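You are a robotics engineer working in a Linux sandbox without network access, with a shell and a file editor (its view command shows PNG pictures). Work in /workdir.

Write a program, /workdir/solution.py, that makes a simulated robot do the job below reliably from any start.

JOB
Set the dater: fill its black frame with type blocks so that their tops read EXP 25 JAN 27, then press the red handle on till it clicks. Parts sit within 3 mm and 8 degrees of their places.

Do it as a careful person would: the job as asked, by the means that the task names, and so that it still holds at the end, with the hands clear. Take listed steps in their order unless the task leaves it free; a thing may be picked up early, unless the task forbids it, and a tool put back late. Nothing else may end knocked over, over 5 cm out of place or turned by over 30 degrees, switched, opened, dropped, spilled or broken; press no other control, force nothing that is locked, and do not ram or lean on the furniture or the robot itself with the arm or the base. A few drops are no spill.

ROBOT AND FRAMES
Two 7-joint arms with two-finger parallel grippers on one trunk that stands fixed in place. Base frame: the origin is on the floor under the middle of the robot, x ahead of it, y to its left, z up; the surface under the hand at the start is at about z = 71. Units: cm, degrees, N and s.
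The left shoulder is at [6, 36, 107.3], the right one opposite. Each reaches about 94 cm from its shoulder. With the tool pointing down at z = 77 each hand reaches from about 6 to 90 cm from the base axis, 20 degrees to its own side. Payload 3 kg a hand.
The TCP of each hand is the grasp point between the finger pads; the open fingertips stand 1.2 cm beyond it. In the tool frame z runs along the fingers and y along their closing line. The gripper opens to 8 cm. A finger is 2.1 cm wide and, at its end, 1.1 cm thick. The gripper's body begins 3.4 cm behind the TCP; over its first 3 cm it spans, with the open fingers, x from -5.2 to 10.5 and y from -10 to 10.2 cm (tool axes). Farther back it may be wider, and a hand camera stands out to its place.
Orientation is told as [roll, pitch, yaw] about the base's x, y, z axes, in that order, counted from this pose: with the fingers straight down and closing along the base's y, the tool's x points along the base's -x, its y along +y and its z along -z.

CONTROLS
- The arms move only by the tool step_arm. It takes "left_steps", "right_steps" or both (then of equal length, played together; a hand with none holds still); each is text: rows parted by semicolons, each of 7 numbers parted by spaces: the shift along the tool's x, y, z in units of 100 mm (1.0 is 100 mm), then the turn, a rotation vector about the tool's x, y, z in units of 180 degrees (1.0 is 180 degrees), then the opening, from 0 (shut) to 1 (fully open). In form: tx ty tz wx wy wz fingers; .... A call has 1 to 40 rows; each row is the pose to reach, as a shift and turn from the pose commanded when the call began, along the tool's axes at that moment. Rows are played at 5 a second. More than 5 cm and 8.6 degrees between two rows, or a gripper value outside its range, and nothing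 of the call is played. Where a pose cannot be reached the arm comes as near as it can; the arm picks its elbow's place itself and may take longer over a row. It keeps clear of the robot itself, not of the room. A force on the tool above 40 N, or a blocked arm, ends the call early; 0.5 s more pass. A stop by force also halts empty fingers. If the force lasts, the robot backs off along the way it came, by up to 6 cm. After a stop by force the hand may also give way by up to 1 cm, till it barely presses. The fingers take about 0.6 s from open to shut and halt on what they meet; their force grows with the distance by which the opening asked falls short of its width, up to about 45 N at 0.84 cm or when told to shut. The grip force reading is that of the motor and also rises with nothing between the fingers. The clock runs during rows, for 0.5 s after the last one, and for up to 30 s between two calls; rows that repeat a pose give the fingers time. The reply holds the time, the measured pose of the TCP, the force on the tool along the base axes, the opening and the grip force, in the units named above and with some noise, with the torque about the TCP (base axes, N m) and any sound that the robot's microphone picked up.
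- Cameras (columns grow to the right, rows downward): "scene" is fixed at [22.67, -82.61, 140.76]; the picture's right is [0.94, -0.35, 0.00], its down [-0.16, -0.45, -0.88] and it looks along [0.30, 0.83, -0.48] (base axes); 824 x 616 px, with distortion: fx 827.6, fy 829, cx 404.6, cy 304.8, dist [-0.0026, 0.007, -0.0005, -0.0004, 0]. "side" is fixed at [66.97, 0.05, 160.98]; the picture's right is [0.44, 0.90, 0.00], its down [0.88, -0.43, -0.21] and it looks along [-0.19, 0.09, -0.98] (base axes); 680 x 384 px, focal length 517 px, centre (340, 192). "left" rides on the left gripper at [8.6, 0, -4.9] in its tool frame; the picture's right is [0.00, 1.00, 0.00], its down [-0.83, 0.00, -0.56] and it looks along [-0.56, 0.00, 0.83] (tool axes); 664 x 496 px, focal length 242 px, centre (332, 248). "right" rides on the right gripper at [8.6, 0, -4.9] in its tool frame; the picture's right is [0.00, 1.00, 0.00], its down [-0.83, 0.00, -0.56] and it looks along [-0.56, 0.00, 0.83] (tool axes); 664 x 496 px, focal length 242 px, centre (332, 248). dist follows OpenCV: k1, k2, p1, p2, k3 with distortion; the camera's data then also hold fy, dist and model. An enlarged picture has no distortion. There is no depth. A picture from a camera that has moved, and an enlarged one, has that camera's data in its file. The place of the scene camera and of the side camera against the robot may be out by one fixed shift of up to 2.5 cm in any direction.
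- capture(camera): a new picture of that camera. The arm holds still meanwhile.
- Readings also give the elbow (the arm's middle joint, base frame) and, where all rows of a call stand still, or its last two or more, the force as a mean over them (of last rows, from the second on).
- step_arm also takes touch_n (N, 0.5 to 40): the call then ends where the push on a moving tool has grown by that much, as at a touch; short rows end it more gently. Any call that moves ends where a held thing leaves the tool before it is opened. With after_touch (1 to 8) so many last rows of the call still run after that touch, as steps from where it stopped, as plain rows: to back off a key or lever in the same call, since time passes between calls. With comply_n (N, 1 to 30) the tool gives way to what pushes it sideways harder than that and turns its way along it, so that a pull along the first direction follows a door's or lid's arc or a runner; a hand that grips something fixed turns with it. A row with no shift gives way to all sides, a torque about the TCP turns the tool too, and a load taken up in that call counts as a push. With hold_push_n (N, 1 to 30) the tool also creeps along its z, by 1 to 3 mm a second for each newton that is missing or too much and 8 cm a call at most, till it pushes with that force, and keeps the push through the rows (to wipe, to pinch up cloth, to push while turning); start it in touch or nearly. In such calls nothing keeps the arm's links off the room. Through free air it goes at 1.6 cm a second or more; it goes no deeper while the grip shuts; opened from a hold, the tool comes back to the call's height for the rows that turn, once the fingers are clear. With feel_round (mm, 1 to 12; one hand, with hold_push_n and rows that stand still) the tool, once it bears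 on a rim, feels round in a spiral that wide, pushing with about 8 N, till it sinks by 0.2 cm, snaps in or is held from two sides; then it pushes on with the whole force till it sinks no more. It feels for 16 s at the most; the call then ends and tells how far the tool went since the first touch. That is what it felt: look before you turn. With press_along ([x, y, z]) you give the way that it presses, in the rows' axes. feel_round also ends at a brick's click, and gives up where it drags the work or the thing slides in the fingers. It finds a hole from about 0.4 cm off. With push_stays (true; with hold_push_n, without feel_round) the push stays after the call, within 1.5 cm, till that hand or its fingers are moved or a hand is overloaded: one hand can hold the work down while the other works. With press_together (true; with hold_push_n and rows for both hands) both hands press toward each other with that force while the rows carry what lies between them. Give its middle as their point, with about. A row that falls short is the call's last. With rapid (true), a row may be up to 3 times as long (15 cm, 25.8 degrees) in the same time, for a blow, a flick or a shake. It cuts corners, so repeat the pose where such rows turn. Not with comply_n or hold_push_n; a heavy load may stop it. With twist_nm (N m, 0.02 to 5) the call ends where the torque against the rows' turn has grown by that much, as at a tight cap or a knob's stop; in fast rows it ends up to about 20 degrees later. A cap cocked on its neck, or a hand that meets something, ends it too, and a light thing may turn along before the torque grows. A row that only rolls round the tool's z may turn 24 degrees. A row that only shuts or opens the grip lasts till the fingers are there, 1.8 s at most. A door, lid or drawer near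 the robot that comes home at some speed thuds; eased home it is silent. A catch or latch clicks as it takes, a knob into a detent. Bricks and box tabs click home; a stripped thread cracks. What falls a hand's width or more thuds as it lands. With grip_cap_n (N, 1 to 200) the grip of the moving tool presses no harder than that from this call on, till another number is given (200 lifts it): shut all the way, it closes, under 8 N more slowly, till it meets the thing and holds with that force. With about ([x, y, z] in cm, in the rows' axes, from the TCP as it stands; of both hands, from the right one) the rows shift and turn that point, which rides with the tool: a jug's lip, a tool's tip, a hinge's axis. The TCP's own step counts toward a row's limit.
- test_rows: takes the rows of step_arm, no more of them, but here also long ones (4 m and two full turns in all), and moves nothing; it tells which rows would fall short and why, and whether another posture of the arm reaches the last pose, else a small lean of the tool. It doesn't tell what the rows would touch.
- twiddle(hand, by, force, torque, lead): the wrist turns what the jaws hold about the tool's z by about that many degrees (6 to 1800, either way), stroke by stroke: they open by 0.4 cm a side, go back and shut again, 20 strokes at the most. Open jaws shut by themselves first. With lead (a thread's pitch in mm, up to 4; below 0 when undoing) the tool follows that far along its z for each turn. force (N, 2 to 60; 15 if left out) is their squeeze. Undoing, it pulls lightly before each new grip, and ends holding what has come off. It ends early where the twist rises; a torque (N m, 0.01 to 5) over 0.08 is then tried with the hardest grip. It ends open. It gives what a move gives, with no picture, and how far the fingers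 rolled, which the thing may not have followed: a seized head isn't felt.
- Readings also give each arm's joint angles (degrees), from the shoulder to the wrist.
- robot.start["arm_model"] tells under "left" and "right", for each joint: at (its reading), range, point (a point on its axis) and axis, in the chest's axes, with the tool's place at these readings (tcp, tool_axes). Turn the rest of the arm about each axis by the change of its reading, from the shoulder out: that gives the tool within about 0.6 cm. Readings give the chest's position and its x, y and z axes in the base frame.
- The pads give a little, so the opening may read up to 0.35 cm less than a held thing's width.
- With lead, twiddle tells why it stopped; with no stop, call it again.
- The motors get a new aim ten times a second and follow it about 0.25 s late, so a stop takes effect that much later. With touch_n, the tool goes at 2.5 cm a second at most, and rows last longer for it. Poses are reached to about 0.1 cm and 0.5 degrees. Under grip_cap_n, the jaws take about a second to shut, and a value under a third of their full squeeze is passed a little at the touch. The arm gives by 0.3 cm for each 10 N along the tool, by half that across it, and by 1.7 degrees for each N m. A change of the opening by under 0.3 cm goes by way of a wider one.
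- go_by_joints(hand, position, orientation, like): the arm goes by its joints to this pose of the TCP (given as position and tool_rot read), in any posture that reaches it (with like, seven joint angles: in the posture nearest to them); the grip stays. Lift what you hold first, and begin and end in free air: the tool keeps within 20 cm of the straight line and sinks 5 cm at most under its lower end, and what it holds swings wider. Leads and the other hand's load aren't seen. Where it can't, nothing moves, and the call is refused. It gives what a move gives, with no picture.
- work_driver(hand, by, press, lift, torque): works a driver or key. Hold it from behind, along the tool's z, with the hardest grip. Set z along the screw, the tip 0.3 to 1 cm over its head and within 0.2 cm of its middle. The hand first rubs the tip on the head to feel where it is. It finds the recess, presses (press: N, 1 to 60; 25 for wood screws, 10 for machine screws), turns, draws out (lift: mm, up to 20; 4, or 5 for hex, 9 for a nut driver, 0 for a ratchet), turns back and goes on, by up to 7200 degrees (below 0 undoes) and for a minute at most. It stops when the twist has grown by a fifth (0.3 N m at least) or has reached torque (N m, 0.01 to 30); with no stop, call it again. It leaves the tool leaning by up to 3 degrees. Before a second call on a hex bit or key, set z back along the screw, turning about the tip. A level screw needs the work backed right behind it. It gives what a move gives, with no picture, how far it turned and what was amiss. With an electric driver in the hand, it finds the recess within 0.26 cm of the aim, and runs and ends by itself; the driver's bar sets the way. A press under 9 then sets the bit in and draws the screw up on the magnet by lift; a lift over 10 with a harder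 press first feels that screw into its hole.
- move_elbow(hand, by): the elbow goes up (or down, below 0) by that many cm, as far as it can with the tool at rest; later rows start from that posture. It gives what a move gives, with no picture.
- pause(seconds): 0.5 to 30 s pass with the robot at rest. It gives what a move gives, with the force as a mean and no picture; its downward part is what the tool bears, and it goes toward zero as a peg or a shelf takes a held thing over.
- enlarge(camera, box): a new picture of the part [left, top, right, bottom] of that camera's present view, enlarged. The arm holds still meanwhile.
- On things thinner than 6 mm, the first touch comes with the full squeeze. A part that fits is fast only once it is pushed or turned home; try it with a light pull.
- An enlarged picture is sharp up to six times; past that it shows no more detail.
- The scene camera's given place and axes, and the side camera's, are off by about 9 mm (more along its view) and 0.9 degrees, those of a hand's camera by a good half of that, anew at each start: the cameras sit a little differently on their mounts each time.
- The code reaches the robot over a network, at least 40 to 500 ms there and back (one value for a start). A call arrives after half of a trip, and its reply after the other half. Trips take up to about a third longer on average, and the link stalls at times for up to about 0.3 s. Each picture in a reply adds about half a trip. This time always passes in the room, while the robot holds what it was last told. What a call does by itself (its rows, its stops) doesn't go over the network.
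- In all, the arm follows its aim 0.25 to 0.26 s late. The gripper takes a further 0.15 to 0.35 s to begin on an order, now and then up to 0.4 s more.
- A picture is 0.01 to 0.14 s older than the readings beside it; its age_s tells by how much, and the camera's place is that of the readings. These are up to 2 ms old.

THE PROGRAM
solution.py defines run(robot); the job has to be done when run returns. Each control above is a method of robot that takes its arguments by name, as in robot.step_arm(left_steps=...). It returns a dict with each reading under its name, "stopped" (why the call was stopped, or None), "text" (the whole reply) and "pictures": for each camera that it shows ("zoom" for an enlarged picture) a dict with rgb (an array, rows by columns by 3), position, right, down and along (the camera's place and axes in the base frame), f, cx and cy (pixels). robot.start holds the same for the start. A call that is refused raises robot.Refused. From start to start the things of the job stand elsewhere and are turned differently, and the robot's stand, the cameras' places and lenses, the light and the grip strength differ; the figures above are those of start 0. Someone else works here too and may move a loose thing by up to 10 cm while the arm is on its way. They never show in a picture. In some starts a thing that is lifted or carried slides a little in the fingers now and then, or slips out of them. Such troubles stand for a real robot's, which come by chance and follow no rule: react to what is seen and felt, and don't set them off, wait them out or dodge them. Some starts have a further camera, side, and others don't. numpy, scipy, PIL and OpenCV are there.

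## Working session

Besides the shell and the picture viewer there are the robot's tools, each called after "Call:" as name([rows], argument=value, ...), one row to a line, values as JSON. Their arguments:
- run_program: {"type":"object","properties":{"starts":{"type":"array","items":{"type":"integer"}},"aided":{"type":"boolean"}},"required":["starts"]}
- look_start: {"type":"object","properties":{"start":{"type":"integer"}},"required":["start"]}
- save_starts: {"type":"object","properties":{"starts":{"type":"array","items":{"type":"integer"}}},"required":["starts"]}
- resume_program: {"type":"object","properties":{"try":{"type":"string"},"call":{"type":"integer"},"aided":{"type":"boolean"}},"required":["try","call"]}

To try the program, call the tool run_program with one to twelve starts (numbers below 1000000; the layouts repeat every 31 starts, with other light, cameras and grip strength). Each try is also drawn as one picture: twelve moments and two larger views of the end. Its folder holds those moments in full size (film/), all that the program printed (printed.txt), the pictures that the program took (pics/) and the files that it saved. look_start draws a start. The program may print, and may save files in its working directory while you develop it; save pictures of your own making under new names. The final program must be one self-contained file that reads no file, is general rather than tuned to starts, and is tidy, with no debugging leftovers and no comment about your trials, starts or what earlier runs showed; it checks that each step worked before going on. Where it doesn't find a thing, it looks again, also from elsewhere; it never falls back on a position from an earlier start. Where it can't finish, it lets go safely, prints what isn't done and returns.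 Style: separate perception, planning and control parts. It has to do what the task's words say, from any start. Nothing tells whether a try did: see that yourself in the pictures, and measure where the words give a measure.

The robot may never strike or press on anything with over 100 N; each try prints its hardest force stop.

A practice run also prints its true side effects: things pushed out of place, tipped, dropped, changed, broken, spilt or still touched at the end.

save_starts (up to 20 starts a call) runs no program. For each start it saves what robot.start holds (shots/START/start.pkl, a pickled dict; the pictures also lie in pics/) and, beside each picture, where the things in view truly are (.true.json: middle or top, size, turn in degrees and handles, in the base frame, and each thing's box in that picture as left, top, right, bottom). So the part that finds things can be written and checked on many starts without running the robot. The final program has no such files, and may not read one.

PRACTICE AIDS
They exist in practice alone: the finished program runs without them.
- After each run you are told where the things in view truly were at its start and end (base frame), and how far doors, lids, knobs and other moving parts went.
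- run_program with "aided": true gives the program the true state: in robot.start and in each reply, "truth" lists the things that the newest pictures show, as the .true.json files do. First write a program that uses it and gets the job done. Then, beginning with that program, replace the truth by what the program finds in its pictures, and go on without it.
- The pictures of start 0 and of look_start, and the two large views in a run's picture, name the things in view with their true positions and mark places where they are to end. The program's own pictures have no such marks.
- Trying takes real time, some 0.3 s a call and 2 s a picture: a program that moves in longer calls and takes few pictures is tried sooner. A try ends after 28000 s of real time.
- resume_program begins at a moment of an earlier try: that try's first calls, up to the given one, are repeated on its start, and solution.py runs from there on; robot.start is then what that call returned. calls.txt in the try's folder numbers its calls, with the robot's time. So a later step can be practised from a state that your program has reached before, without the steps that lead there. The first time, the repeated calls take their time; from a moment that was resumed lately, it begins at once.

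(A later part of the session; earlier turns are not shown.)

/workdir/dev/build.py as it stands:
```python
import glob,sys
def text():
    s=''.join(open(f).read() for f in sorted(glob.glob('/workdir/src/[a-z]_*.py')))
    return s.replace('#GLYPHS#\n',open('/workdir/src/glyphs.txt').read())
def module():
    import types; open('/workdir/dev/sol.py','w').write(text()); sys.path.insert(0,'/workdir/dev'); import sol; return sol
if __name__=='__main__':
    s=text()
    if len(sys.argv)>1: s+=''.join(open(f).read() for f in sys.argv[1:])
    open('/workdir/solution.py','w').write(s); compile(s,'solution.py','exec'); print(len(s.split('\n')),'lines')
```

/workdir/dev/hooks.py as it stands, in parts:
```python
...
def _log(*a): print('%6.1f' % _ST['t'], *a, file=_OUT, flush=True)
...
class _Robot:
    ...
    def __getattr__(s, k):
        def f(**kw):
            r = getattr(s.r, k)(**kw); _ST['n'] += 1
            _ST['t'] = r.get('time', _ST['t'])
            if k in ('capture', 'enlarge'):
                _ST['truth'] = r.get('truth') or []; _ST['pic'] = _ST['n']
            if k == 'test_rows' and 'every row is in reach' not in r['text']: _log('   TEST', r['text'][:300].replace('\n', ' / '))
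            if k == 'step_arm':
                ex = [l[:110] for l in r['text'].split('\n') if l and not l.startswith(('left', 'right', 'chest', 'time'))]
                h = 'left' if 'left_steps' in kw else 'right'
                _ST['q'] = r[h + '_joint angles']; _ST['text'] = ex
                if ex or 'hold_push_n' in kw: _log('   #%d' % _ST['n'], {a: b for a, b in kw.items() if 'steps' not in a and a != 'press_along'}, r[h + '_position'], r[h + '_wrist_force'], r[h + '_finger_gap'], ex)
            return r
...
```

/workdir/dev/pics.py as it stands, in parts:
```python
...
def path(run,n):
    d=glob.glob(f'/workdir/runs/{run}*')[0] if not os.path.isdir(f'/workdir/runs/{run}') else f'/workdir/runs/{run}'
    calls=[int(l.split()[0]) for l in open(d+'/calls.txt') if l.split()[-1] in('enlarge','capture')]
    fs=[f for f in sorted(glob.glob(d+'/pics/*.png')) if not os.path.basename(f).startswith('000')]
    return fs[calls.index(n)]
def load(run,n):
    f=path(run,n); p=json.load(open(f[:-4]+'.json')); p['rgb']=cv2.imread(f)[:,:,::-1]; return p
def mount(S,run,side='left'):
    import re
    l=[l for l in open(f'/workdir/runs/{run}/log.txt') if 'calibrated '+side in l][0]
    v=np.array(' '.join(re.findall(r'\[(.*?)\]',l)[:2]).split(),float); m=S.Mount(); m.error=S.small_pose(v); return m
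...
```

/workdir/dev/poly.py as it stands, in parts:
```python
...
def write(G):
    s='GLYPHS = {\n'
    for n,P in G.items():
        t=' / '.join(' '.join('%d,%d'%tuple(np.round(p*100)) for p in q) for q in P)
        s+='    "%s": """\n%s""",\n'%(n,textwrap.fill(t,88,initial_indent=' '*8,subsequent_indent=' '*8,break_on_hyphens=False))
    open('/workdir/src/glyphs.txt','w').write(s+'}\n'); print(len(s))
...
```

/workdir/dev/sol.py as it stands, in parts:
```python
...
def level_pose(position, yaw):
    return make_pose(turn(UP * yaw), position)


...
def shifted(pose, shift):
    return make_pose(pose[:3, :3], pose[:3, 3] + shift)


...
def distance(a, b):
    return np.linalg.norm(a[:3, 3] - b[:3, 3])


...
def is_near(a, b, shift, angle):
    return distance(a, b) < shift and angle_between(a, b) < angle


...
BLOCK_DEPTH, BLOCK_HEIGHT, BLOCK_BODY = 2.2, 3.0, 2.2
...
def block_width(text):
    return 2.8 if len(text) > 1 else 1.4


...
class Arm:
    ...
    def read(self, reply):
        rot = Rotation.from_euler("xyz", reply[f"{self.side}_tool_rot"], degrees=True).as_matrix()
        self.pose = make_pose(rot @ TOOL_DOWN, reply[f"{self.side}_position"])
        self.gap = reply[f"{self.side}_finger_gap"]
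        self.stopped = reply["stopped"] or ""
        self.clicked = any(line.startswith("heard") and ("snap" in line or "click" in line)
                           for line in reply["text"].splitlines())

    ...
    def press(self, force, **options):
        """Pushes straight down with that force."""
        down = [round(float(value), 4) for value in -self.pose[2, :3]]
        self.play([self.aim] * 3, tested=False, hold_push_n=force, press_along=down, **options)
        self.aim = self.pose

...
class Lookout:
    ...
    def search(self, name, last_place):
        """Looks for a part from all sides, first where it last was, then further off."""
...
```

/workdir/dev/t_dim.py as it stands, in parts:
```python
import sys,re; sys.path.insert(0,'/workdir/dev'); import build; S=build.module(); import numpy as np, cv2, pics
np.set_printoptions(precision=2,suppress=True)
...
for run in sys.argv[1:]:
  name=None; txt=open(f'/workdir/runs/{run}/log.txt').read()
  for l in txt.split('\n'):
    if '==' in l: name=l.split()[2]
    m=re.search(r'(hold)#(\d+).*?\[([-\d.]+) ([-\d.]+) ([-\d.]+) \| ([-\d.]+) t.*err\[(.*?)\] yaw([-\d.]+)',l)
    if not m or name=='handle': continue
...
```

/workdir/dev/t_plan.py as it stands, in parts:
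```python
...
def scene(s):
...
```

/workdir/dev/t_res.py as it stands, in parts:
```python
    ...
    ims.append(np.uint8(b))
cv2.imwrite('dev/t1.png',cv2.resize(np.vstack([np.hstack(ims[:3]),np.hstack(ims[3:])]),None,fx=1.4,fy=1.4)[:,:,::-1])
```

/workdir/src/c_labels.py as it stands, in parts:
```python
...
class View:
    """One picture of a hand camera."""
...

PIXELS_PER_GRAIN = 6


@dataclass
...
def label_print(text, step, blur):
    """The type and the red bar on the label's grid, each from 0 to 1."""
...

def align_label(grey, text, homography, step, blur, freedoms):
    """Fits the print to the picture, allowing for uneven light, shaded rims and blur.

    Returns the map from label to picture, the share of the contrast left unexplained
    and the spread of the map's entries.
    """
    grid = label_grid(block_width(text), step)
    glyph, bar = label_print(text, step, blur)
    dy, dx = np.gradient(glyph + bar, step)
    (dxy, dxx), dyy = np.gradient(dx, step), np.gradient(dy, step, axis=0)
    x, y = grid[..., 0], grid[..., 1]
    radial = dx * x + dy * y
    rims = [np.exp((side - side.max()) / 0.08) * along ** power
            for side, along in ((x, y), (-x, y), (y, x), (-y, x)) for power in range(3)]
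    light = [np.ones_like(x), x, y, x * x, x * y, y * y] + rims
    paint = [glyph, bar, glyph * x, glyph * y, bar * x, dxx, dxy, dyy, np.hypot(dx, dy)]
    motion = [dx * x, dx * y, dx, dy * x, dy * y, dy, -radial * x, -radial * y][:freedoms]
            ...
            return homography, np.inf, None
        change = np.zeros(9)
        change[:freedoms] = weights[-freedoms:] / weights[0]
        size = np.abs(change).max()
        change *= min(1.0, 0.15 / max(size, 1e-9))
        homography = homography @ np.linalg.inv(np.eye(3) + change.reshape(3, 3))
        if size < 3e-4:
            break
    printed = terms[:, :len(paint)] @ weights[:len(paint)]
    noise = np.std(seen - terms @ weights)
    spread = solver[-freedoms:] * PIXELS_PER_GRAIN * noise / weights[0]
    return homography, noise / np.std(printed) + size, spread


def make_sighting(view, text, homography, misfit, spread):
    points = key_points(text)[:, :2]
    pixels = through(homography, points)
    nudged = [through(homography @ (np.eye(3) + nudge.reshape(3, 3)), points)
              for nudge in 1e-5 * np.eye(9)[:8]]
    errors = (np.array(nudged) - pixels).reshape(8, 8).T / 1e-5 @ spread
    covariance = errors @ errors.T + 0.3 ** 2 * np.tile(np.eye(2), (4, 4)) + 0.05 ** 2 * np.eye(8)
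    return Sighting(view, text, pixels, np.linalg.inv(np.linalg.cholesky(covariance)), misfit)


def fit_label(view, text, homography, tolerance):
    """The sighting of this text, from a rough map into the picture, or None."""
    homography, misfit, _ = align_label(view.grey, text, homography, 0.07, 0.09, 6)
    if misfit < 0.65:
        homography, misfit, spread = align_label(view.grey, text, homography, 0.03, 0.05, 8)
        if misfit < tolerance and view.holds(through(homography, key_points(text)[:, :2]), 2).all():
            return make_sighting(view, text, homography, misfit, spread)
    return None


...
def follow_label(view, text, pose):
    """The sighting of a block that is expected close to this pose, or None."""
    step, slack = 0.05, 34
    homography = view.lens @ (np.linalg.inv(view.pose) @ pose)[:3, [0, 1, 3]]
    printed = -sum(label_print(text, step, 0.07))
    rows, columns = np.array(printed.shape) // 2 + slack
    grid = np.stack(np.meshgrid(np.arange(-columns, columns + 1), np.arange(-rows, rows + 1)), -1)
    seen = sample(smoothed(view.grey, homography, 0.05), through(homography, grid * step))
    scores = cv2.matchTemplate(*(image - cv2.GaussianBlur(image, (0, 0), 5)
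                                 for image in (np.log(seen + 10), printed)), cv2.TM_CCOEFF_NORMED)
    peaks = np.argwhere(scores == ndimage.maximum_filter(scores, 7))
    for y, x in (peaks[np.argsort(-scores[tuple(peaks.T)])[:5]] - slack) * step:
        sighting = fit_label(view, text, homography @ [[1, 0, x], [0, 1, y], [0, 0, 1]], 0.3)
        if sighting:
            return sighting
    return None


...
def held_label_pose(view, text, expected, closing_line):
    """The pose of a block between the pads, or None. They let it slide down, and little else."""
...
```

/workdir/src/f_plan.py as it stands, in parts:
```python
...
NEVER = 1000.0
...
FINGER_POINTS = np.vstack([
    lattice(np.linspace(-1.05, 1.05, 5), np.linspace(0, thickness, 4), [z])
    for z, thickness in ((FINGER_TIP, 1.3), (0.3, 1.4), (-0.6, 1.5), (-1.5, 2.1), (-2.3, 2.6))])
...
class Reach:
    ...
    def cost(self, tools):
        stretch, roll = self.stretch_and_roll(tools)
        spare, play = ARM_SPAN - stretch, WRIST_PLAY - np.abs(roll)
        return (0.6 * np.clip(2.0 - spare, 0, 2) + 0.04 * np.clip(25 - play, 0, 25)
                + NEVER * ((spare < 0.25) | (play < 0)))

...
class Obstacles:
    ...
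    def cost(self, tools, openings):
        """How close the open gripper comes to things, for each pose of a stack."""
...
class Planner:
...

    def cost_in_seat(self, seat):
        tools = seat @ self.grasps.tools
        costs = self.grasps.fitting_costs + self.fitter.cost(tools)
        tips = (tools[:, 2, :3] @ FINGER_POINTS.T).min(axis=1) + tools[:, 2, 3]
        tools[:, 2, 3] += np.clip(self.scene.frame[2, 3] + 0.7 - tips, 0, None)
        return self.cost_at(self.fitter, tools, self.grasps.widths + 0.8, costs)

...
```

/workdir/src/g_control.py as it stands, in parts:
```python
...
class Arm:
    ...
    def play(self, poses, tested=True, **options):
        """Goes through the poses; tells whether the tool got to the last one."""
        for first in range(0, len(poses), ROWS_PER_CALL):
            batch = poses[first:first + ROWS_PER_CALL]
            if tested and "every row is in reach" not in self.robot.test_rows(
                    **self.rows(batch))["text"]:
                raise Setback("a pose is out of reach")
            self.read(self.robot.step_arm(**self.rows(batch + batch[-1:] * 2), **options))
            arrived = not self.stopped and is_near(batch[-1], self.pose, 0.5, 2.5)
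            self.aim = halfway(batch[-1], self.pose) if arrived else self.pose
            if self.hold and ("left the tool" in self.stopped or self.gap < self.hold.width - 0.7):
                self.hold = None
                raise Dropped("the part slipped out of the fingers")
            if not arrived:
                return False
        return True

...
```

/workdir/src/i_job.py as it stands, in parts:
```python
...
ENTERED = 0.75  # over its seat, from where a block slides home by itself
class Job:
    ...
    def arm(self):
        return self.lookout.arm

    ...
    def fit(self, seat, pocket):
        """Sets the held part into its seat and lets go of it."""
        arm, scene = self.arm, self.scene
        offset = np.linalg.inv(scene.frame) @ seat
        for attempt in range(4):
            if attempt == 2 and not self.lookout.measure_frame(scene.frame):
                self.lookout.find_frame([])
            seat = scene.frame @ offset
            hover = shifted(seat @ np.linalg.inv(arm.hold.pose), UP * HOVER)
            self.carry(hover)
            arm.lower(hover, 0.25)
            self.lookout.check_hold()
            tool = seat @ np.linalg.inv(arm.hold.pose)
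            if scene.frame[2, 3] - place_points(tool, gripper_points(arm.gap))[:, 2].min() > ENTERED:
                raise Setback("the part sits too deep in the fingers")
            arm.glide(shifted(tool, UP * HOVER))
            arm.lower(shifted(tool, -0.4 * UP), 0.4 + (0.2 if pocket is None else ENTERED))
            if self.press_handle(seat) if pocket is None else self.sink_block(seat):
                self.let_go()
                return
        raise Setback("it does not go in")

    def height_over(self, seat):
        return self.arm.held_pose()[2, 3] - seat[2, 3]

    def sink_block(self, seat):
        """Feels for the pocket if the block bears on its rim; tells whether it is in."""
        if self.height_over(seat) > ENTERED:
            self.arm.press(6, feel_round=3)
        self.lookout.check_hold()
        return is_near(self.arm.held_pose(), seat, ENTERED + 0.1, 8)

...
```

```bash
cd /workdir && export OMP_NUM_THREADS=1 OPENBLAS_NUM_THREADS=1; cat > dev/t_dim2.py <<'E'
import sys,re; sys.path.insert(0,'/workdir/dev'); import build; S=build.module(); import numpy as np, cv2, pics, inspect
src=open('/workdir/src/c_labels.py').read()
src=src[src.index('def align_label'):src.index('def make_sighting')].replace("    printed = terms","    DBG.append((seen.reshape(x.shape),(seen-terms@weights).reshape(x.shape)))\n    printed = terms")
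S.DBG=[]; exec(src,S.__dict__)
ims=[]
for run,n in (('017_start1',69),('017_start1',110),('017_start4',174),('017_start4',179)):
  name=None
  for l in open(f'/workdir/runs/{run}/log.txt'):
    if '==' in l: name=l.split()[2]
    m=re.search(r'(hold)#(\d+).*?\[([-\d.]+) ([-\d.]+) ([-\d.]+) \| ([-\d.]+) t.*err\[(.*?)\] yaw([-\d.]+)',l)
    if not m or int(m[2])!=n: continue
    v=S.View(pics.load(run,n),pics.mount(S,run)); P=S.level_pose(np.array([float(m[i]) for i in (3,4,5)]),float(m[6]))
    S.DBG.clear(); S.follow_label(v,name,P); a,r=S.DBG[1]
    im=np.vstack([(a-a.min())*255/np.ptp(a),128+r*255/np.ptp(a)*2])[::-1]; ims.append(cv2.resize(np.clip(im,0,255).astype(np.uint8),None,fx=5,fy=5,interpolation=0))
cv2.imwrite('dev/t1.png',np.hstack(ims))
E
python3 dev/t_dim2.py
```

```text
(no output)
```

View /workdir/dev/t1.png

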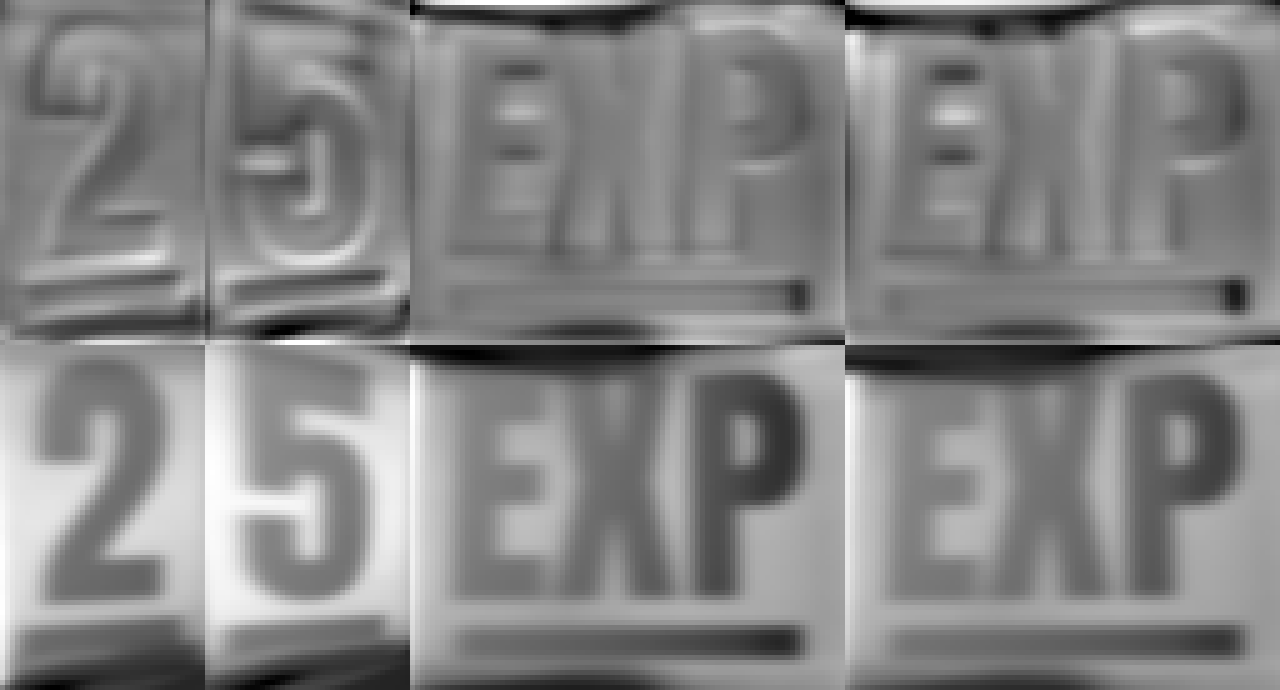

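```bash
cd /workdir && export OMP_NUM_THREADS=1 OPENBLAS_NUM_THREADS=1; cat dev/ed.py; python3 - <<'E'
import sys; sys.path.insert(0,'dev'); from ed import *
f='c_labels.py'
try:
    open('/workdir/src/'+f)
except Exception as e: print(e)
E
```

```text
def sub(f,a,b,n=1):
    f='/workdir/src/'+f; s=open(f).read(); assert a in s,(f,a); open(f,'w').write(s.replace(a,b,n))
def between(f,a,b,new):
    f='/workdir/src/'+f; s=open(f).read(); i=s.index(a); j=s.index(b,i+1) if b else len(s); open(f,'w').write(s[:i]+new+s[j:])
```

```bash
cd /workdir && export OMP_NUM_THREADS=1 OPENBLAS_NUM_THREADS=1; python3 - <<'E'
import sys; sys.path.insert(0,'dev'); from ed import *
f='c_labels.py'
sub(f,'def align_label(grey, text, homography, step, blur, freedoms):','def align_label(grey, text, homography, step, blur, freedoms, depth):')
sub(f,'''    Returns the map from label to picture, the share''','''    Only a strip of that depth along the text counts.
    Returns the map from label to picture, the share''')
sub(f,'''    glyph, bar = label_print(text, step, blur)
    dy, dx''','''    strip = np.abs(grid[:, 0, 1]) < depth / 2
    grid, glyph, bar = (each[strip] for each in (grid, *label_print(text, step, blur)))
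    dy, dx''')
sub(f,'def fit_label(view, text, homography, tolerance):','def fit_label(view, text, homography, tolerance, depth=BLOCK_DEPTH):')
sub(f,'0.07, 0.09, 6)','0.07, 0.09, 6, depth)')
sub(f,'0.03, 0.05, 8)','0.03, 0.05, 8, depth)')
sub(f,'''        sighting = fit_label(view, text, homography @ [[1, 0, x], [0, 1, y], [0, 0, 1]], 0.3)''','''        start = homography @ [[1, 0, x], [0, 1, y], [0, 0, 1]]
        sighting = fit_label(view, text, start, 0.3, BETWEEN_PADS)''')
sub(f,'PIXELS_PER_GRAIN = 6\n','PIXELS_PER_GRAIN = 6\nBETWEEN_PADS = 1.8  # the depth of a held label that the pads never hide\n')
E
cat > dev/t_dim.py <<'E'
import sys,re,glob; sys.path.insert(0,'/workdir/dev'); import build; S=build.module(); import numpy as np, cv2, pics
from multiprocessing import Pool
np.set_printoptions(precision=2,suppress=True)
jobs=[]
for d in sum((glob.glob(f'/workdir/runs/{a}*') for a in sys.argv[1:]),[]):
  run=d.split('/')[-1]; name=None; txt=open(d+'/log.txt').read(); final=True
  for l in txt.split('\n'):
    if '==' in l: name=l.split()[2]
    if ' plan ' in l: final='final' in l
    m=re.search(r'(hold)#(\d+).*?\[([-\d.]+) ([-\d.]+) ([-\d.]+) \| ([-\d.]+) t.*err\[(.*?)\] yaw([-\d.]+)',l)
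    if m and name!='handle' and final: jobs.append((run,name,[m[i] for i in range(9)]))
def f(j):
    run,name,m=j; v=S.View(pics.load(run,int(m[2])),pics.mount(S,run)); P=S.level_pose(np.array([float(m[i]) for i in (3,4,5)]),float(m[6]))
    T=S.shifted(P,-np.array(m[7].split(),float)); out=[]
    for dep in (2.2,1.9,1.8,1.7):
        S.BETWEEN_PADS=dep; s=S.follow_label(v,name,P)
        if s is None: out.append([np.nan]*4); continue
        Q=S.held_label_pose(v,name,P,P[:3,1]); out.append([s.misfit,*((Q[:3,3]-T[:3,3]) if Q is not None else [np.nan]*3)])
    return out
R=np.array(Pool(6).map(f,jobs)); runs=np.array([j[0] for j in jobs])
for k in range(4):
    E=R[:,k,1:].copy()
    for r in set(runs): E[runs==r]-=np.nanmedian(E[runs==r],axis=0)
    print('miss',np.isnan(R[:,k,1]).sum(),'of',len(R),'misfit',np.nanpercentile(R[:,k,0],[50,90,100]),'scatter',np.nanstd(E,axis=0).round(3).tolist(),np.nanmax(np.abs(E),axis=0))
for j,r in zip(jobs,R):
    if np.isnan(r).any(): print(j[0],j[1],j[2][2],r.round(2).tolist())
E
nproc; python3 dev/t_dim.py 016 017 | cut -c1-200
```

```text
1
miss 10 of 162 misfit [0.15 0.19 0.28] scatter [0.055, 0.057, 0.049] [0.21 0.24 0.13]
miss 4 of 162 misfit [0.12 0.17 0.25] scatter [0.056, 0.058, 0.041] [0.21 0.23 0.11]
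miss 4 of 162 misfit [0.11 0.17 0.24] scatter [0.052, 0.052, 0.039] [0.18 0.2  0.1 ]
miss 4 of 162 misfit [0.1  0.15 0.23] scatter [0.047, 0.045, 0.04] [0.14 0.15 0.09]
016_start2 2 59 [[nan, nan, nan, nan], [nan, nan, nan, nan], [nan, nan, nan, nan], [nan, nan, nan, nan]]
016_start2 2 67 [[nan, nan, nan, nan], [nan, nan, nan, nan], [nan, nan, nan, nan], [nan, nan, nan, nan]]
016_start10 2 110 [[nan, nan, nan, nan], [nan, nan, nan, nan], [nan, nan, nan, nan], [nan, nan, nan, nan]]
016_start10 2 117 [[nan, nan, nan, nan], [nan, nan, nan, nan], [nan, nan, nan, nan], [nan, nan, nan, nan]]
017_start4 EXP 174 [[nan, nan, nan, nan], [0.17, 0.03, 0.0, -0.03], [0.15, 0.01, -0.01, -0.02], [0.12, -0.02, -0.05, 0.01]]
017_start4 EXP 179 [[nan, nan, nan, nan], [0.18, -0.07, 0.05, -0.04], [0.16, -0.09, 0.03, -0.03], [0.13, -0.12, -0.0, -0.0]]
017_start1 2 69 [[nan, nan, nan, nan], [0.11, 0.09, 0.09, -0.15], [0.09, 0.12, 0.12, -0.17], [0.08, 0.1, 0.09, -0.15]]
017_start1 2 79 [[nan, nan, nan, nan], [0.12, 0.08, 0.02, -0.08], [0.11, 0.1, 0.05, -0.1], [0.1, 0.08, 0.02, -0.08]]
017_start1 5 102 [[nan, nan, nan, nan], [0.11, 0.05, 0.06, -0.11], [0.09, 0.07, 0.08, -0.13], [0.08, 0.06, 0.08, -0.13]]
017_start1 5 110 [[nan, nan, nan, nan], [0.11, 0.03, -0.0, -0.1], [0.1, 0.04, 0.01, -0.11], [0.1, 0.03, -0.01, -0.1]]
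```

```bash
cd /workdir && export OMP_NUM_THREADS=1 OPENBLAS_NUM_THREADS=1; python3 - <<'E'
import sys; sys.path.insert(0,'dev'); from ed import *
sub('c_labels.py','BETWEEN_PADS = 1.8','BETWEEN_PADS = 1.7')
sub('f_plan.py','''    def cost_in_seat(self, seat):
        tools = seat @ self.grasps.tools
        costs = self.grasps.fitting_costs + self.fitter.cost(tools)
''','''    def crowding(self, seat):
        """For each grasp, the cost of the shut fingers coming down near the next block's top."""
        tools = self.grasps.tools
        x, _, z = (tools[:, :3, :3] @ FINGER_POINTS.T + tools[:, :3, 3:]).transpose(1, 0, 2)
        gap = np.full(len(tools), np.inf)
        for other in self.scene.parts:
            if other is not self.part and distance(other.pose, seat) < 3.5:
                away = (np.linalg.inv(seat) @ other.pose)[0, 3]
                extent = np.where(z < 0.2, np.sign(away) * x, -np.inf).max(axis=1)
                gap = np.minimum(gap, abs(away) - block_width(other.name) / 2 - extent)
        return 14 * np.clip(0.25 - gap, 0, None) + NEVER * (gap < -0.12)

    def cost_in_seat(self, seat):
        tools = seat @ self.grasps.tools
        costs = self.grasps.fitting_costs + self.fitter.cost(tools) + self.crowding(seat)
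''')
sub('i_job.py','''        """Feels for the pocket if the block bears on its rim; tells whether it is in."""
        if self.height_over(seat) > ENTERED:
            self.arm.press(6, feel_round=3)
''','''        """Presses on the block, then feels for the pocket, if need be; tells whether it is in."""
        for way in ({}, {"feel_round": 3}):
            if self.height_over(seat) > ENTERED:
                self.arm.press(7, **way)
''')
sub('i_job.py','''        for attempt in range(4):
            if attempt == 2 and''','''        for attempt in range(3):
            if attempt == 1 and''')
E
grep -h "!! short" runs/01[567]*/log.txt | cut -c1-220
```

```text
  16.4 !! short #18 [65.79 -7.63 98.10 | -25.0 l0.0] [65.44 -7.22 97.94 | -24.7 l0.2] 6 [23.2, 40.2, 18.3, 75.0, -13.0, 66.7, 17.8] []
  14.6 !! short #18 [65.79 -7.63 98.10 | -25.0 l0.0] [65.27 -7.29 98.39 | -25.2 l0.1] 6 [23.5, 39.8, 17.8, 74.8, -12.3, 67.3, 17.1] []
 437.1 !! short #312 [71.57 16.45 81.82 | -135.0 l0.0] [71.43 16.95 81.59 | -135.0 l0.1] 3 [-10.8, 48.2, 31.6, 93.8, -32.1, 47.4, -100.4] []
 371.6 !! short #235 [65.53 10.62 80.65 | 46.8 l0.5] [65.33 10.91 80.27 | 46.3 l0.2] 4 [28.3, 38.7, -5.7, 104.9, 6.3, 36.8, 65.1] []
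```

```bash
cd /workdir && export OMP_NUM_THREADS=1 OPENBLAS_NUM_THREADS=1; python3 - <<'E'
import sys; sys.path.insert(0,'dev'); from ed import *
sub('g_control.py','is_near(batch[-1], self.pose, 0.5, 2.5)','is_near(batch[-1], self.pose, 0.9, 3)')
s=open('dev/hooks.py').read()
s=s.replace("('left', 'right', 'chest', 'time'))]","('left', 'right', 'chest', 'time', 'stops so far'))]\n                if 'passed its limit' in r['text']: _log('!! FORCE STOP #%d' % _ST['n'])")
open('dev/hooks.py','w').write(s)
E
python3 dev/build.py dev/hooks.py && python3 -c "import solution" && rm -f log.txt
```

```text
1890 lines
```

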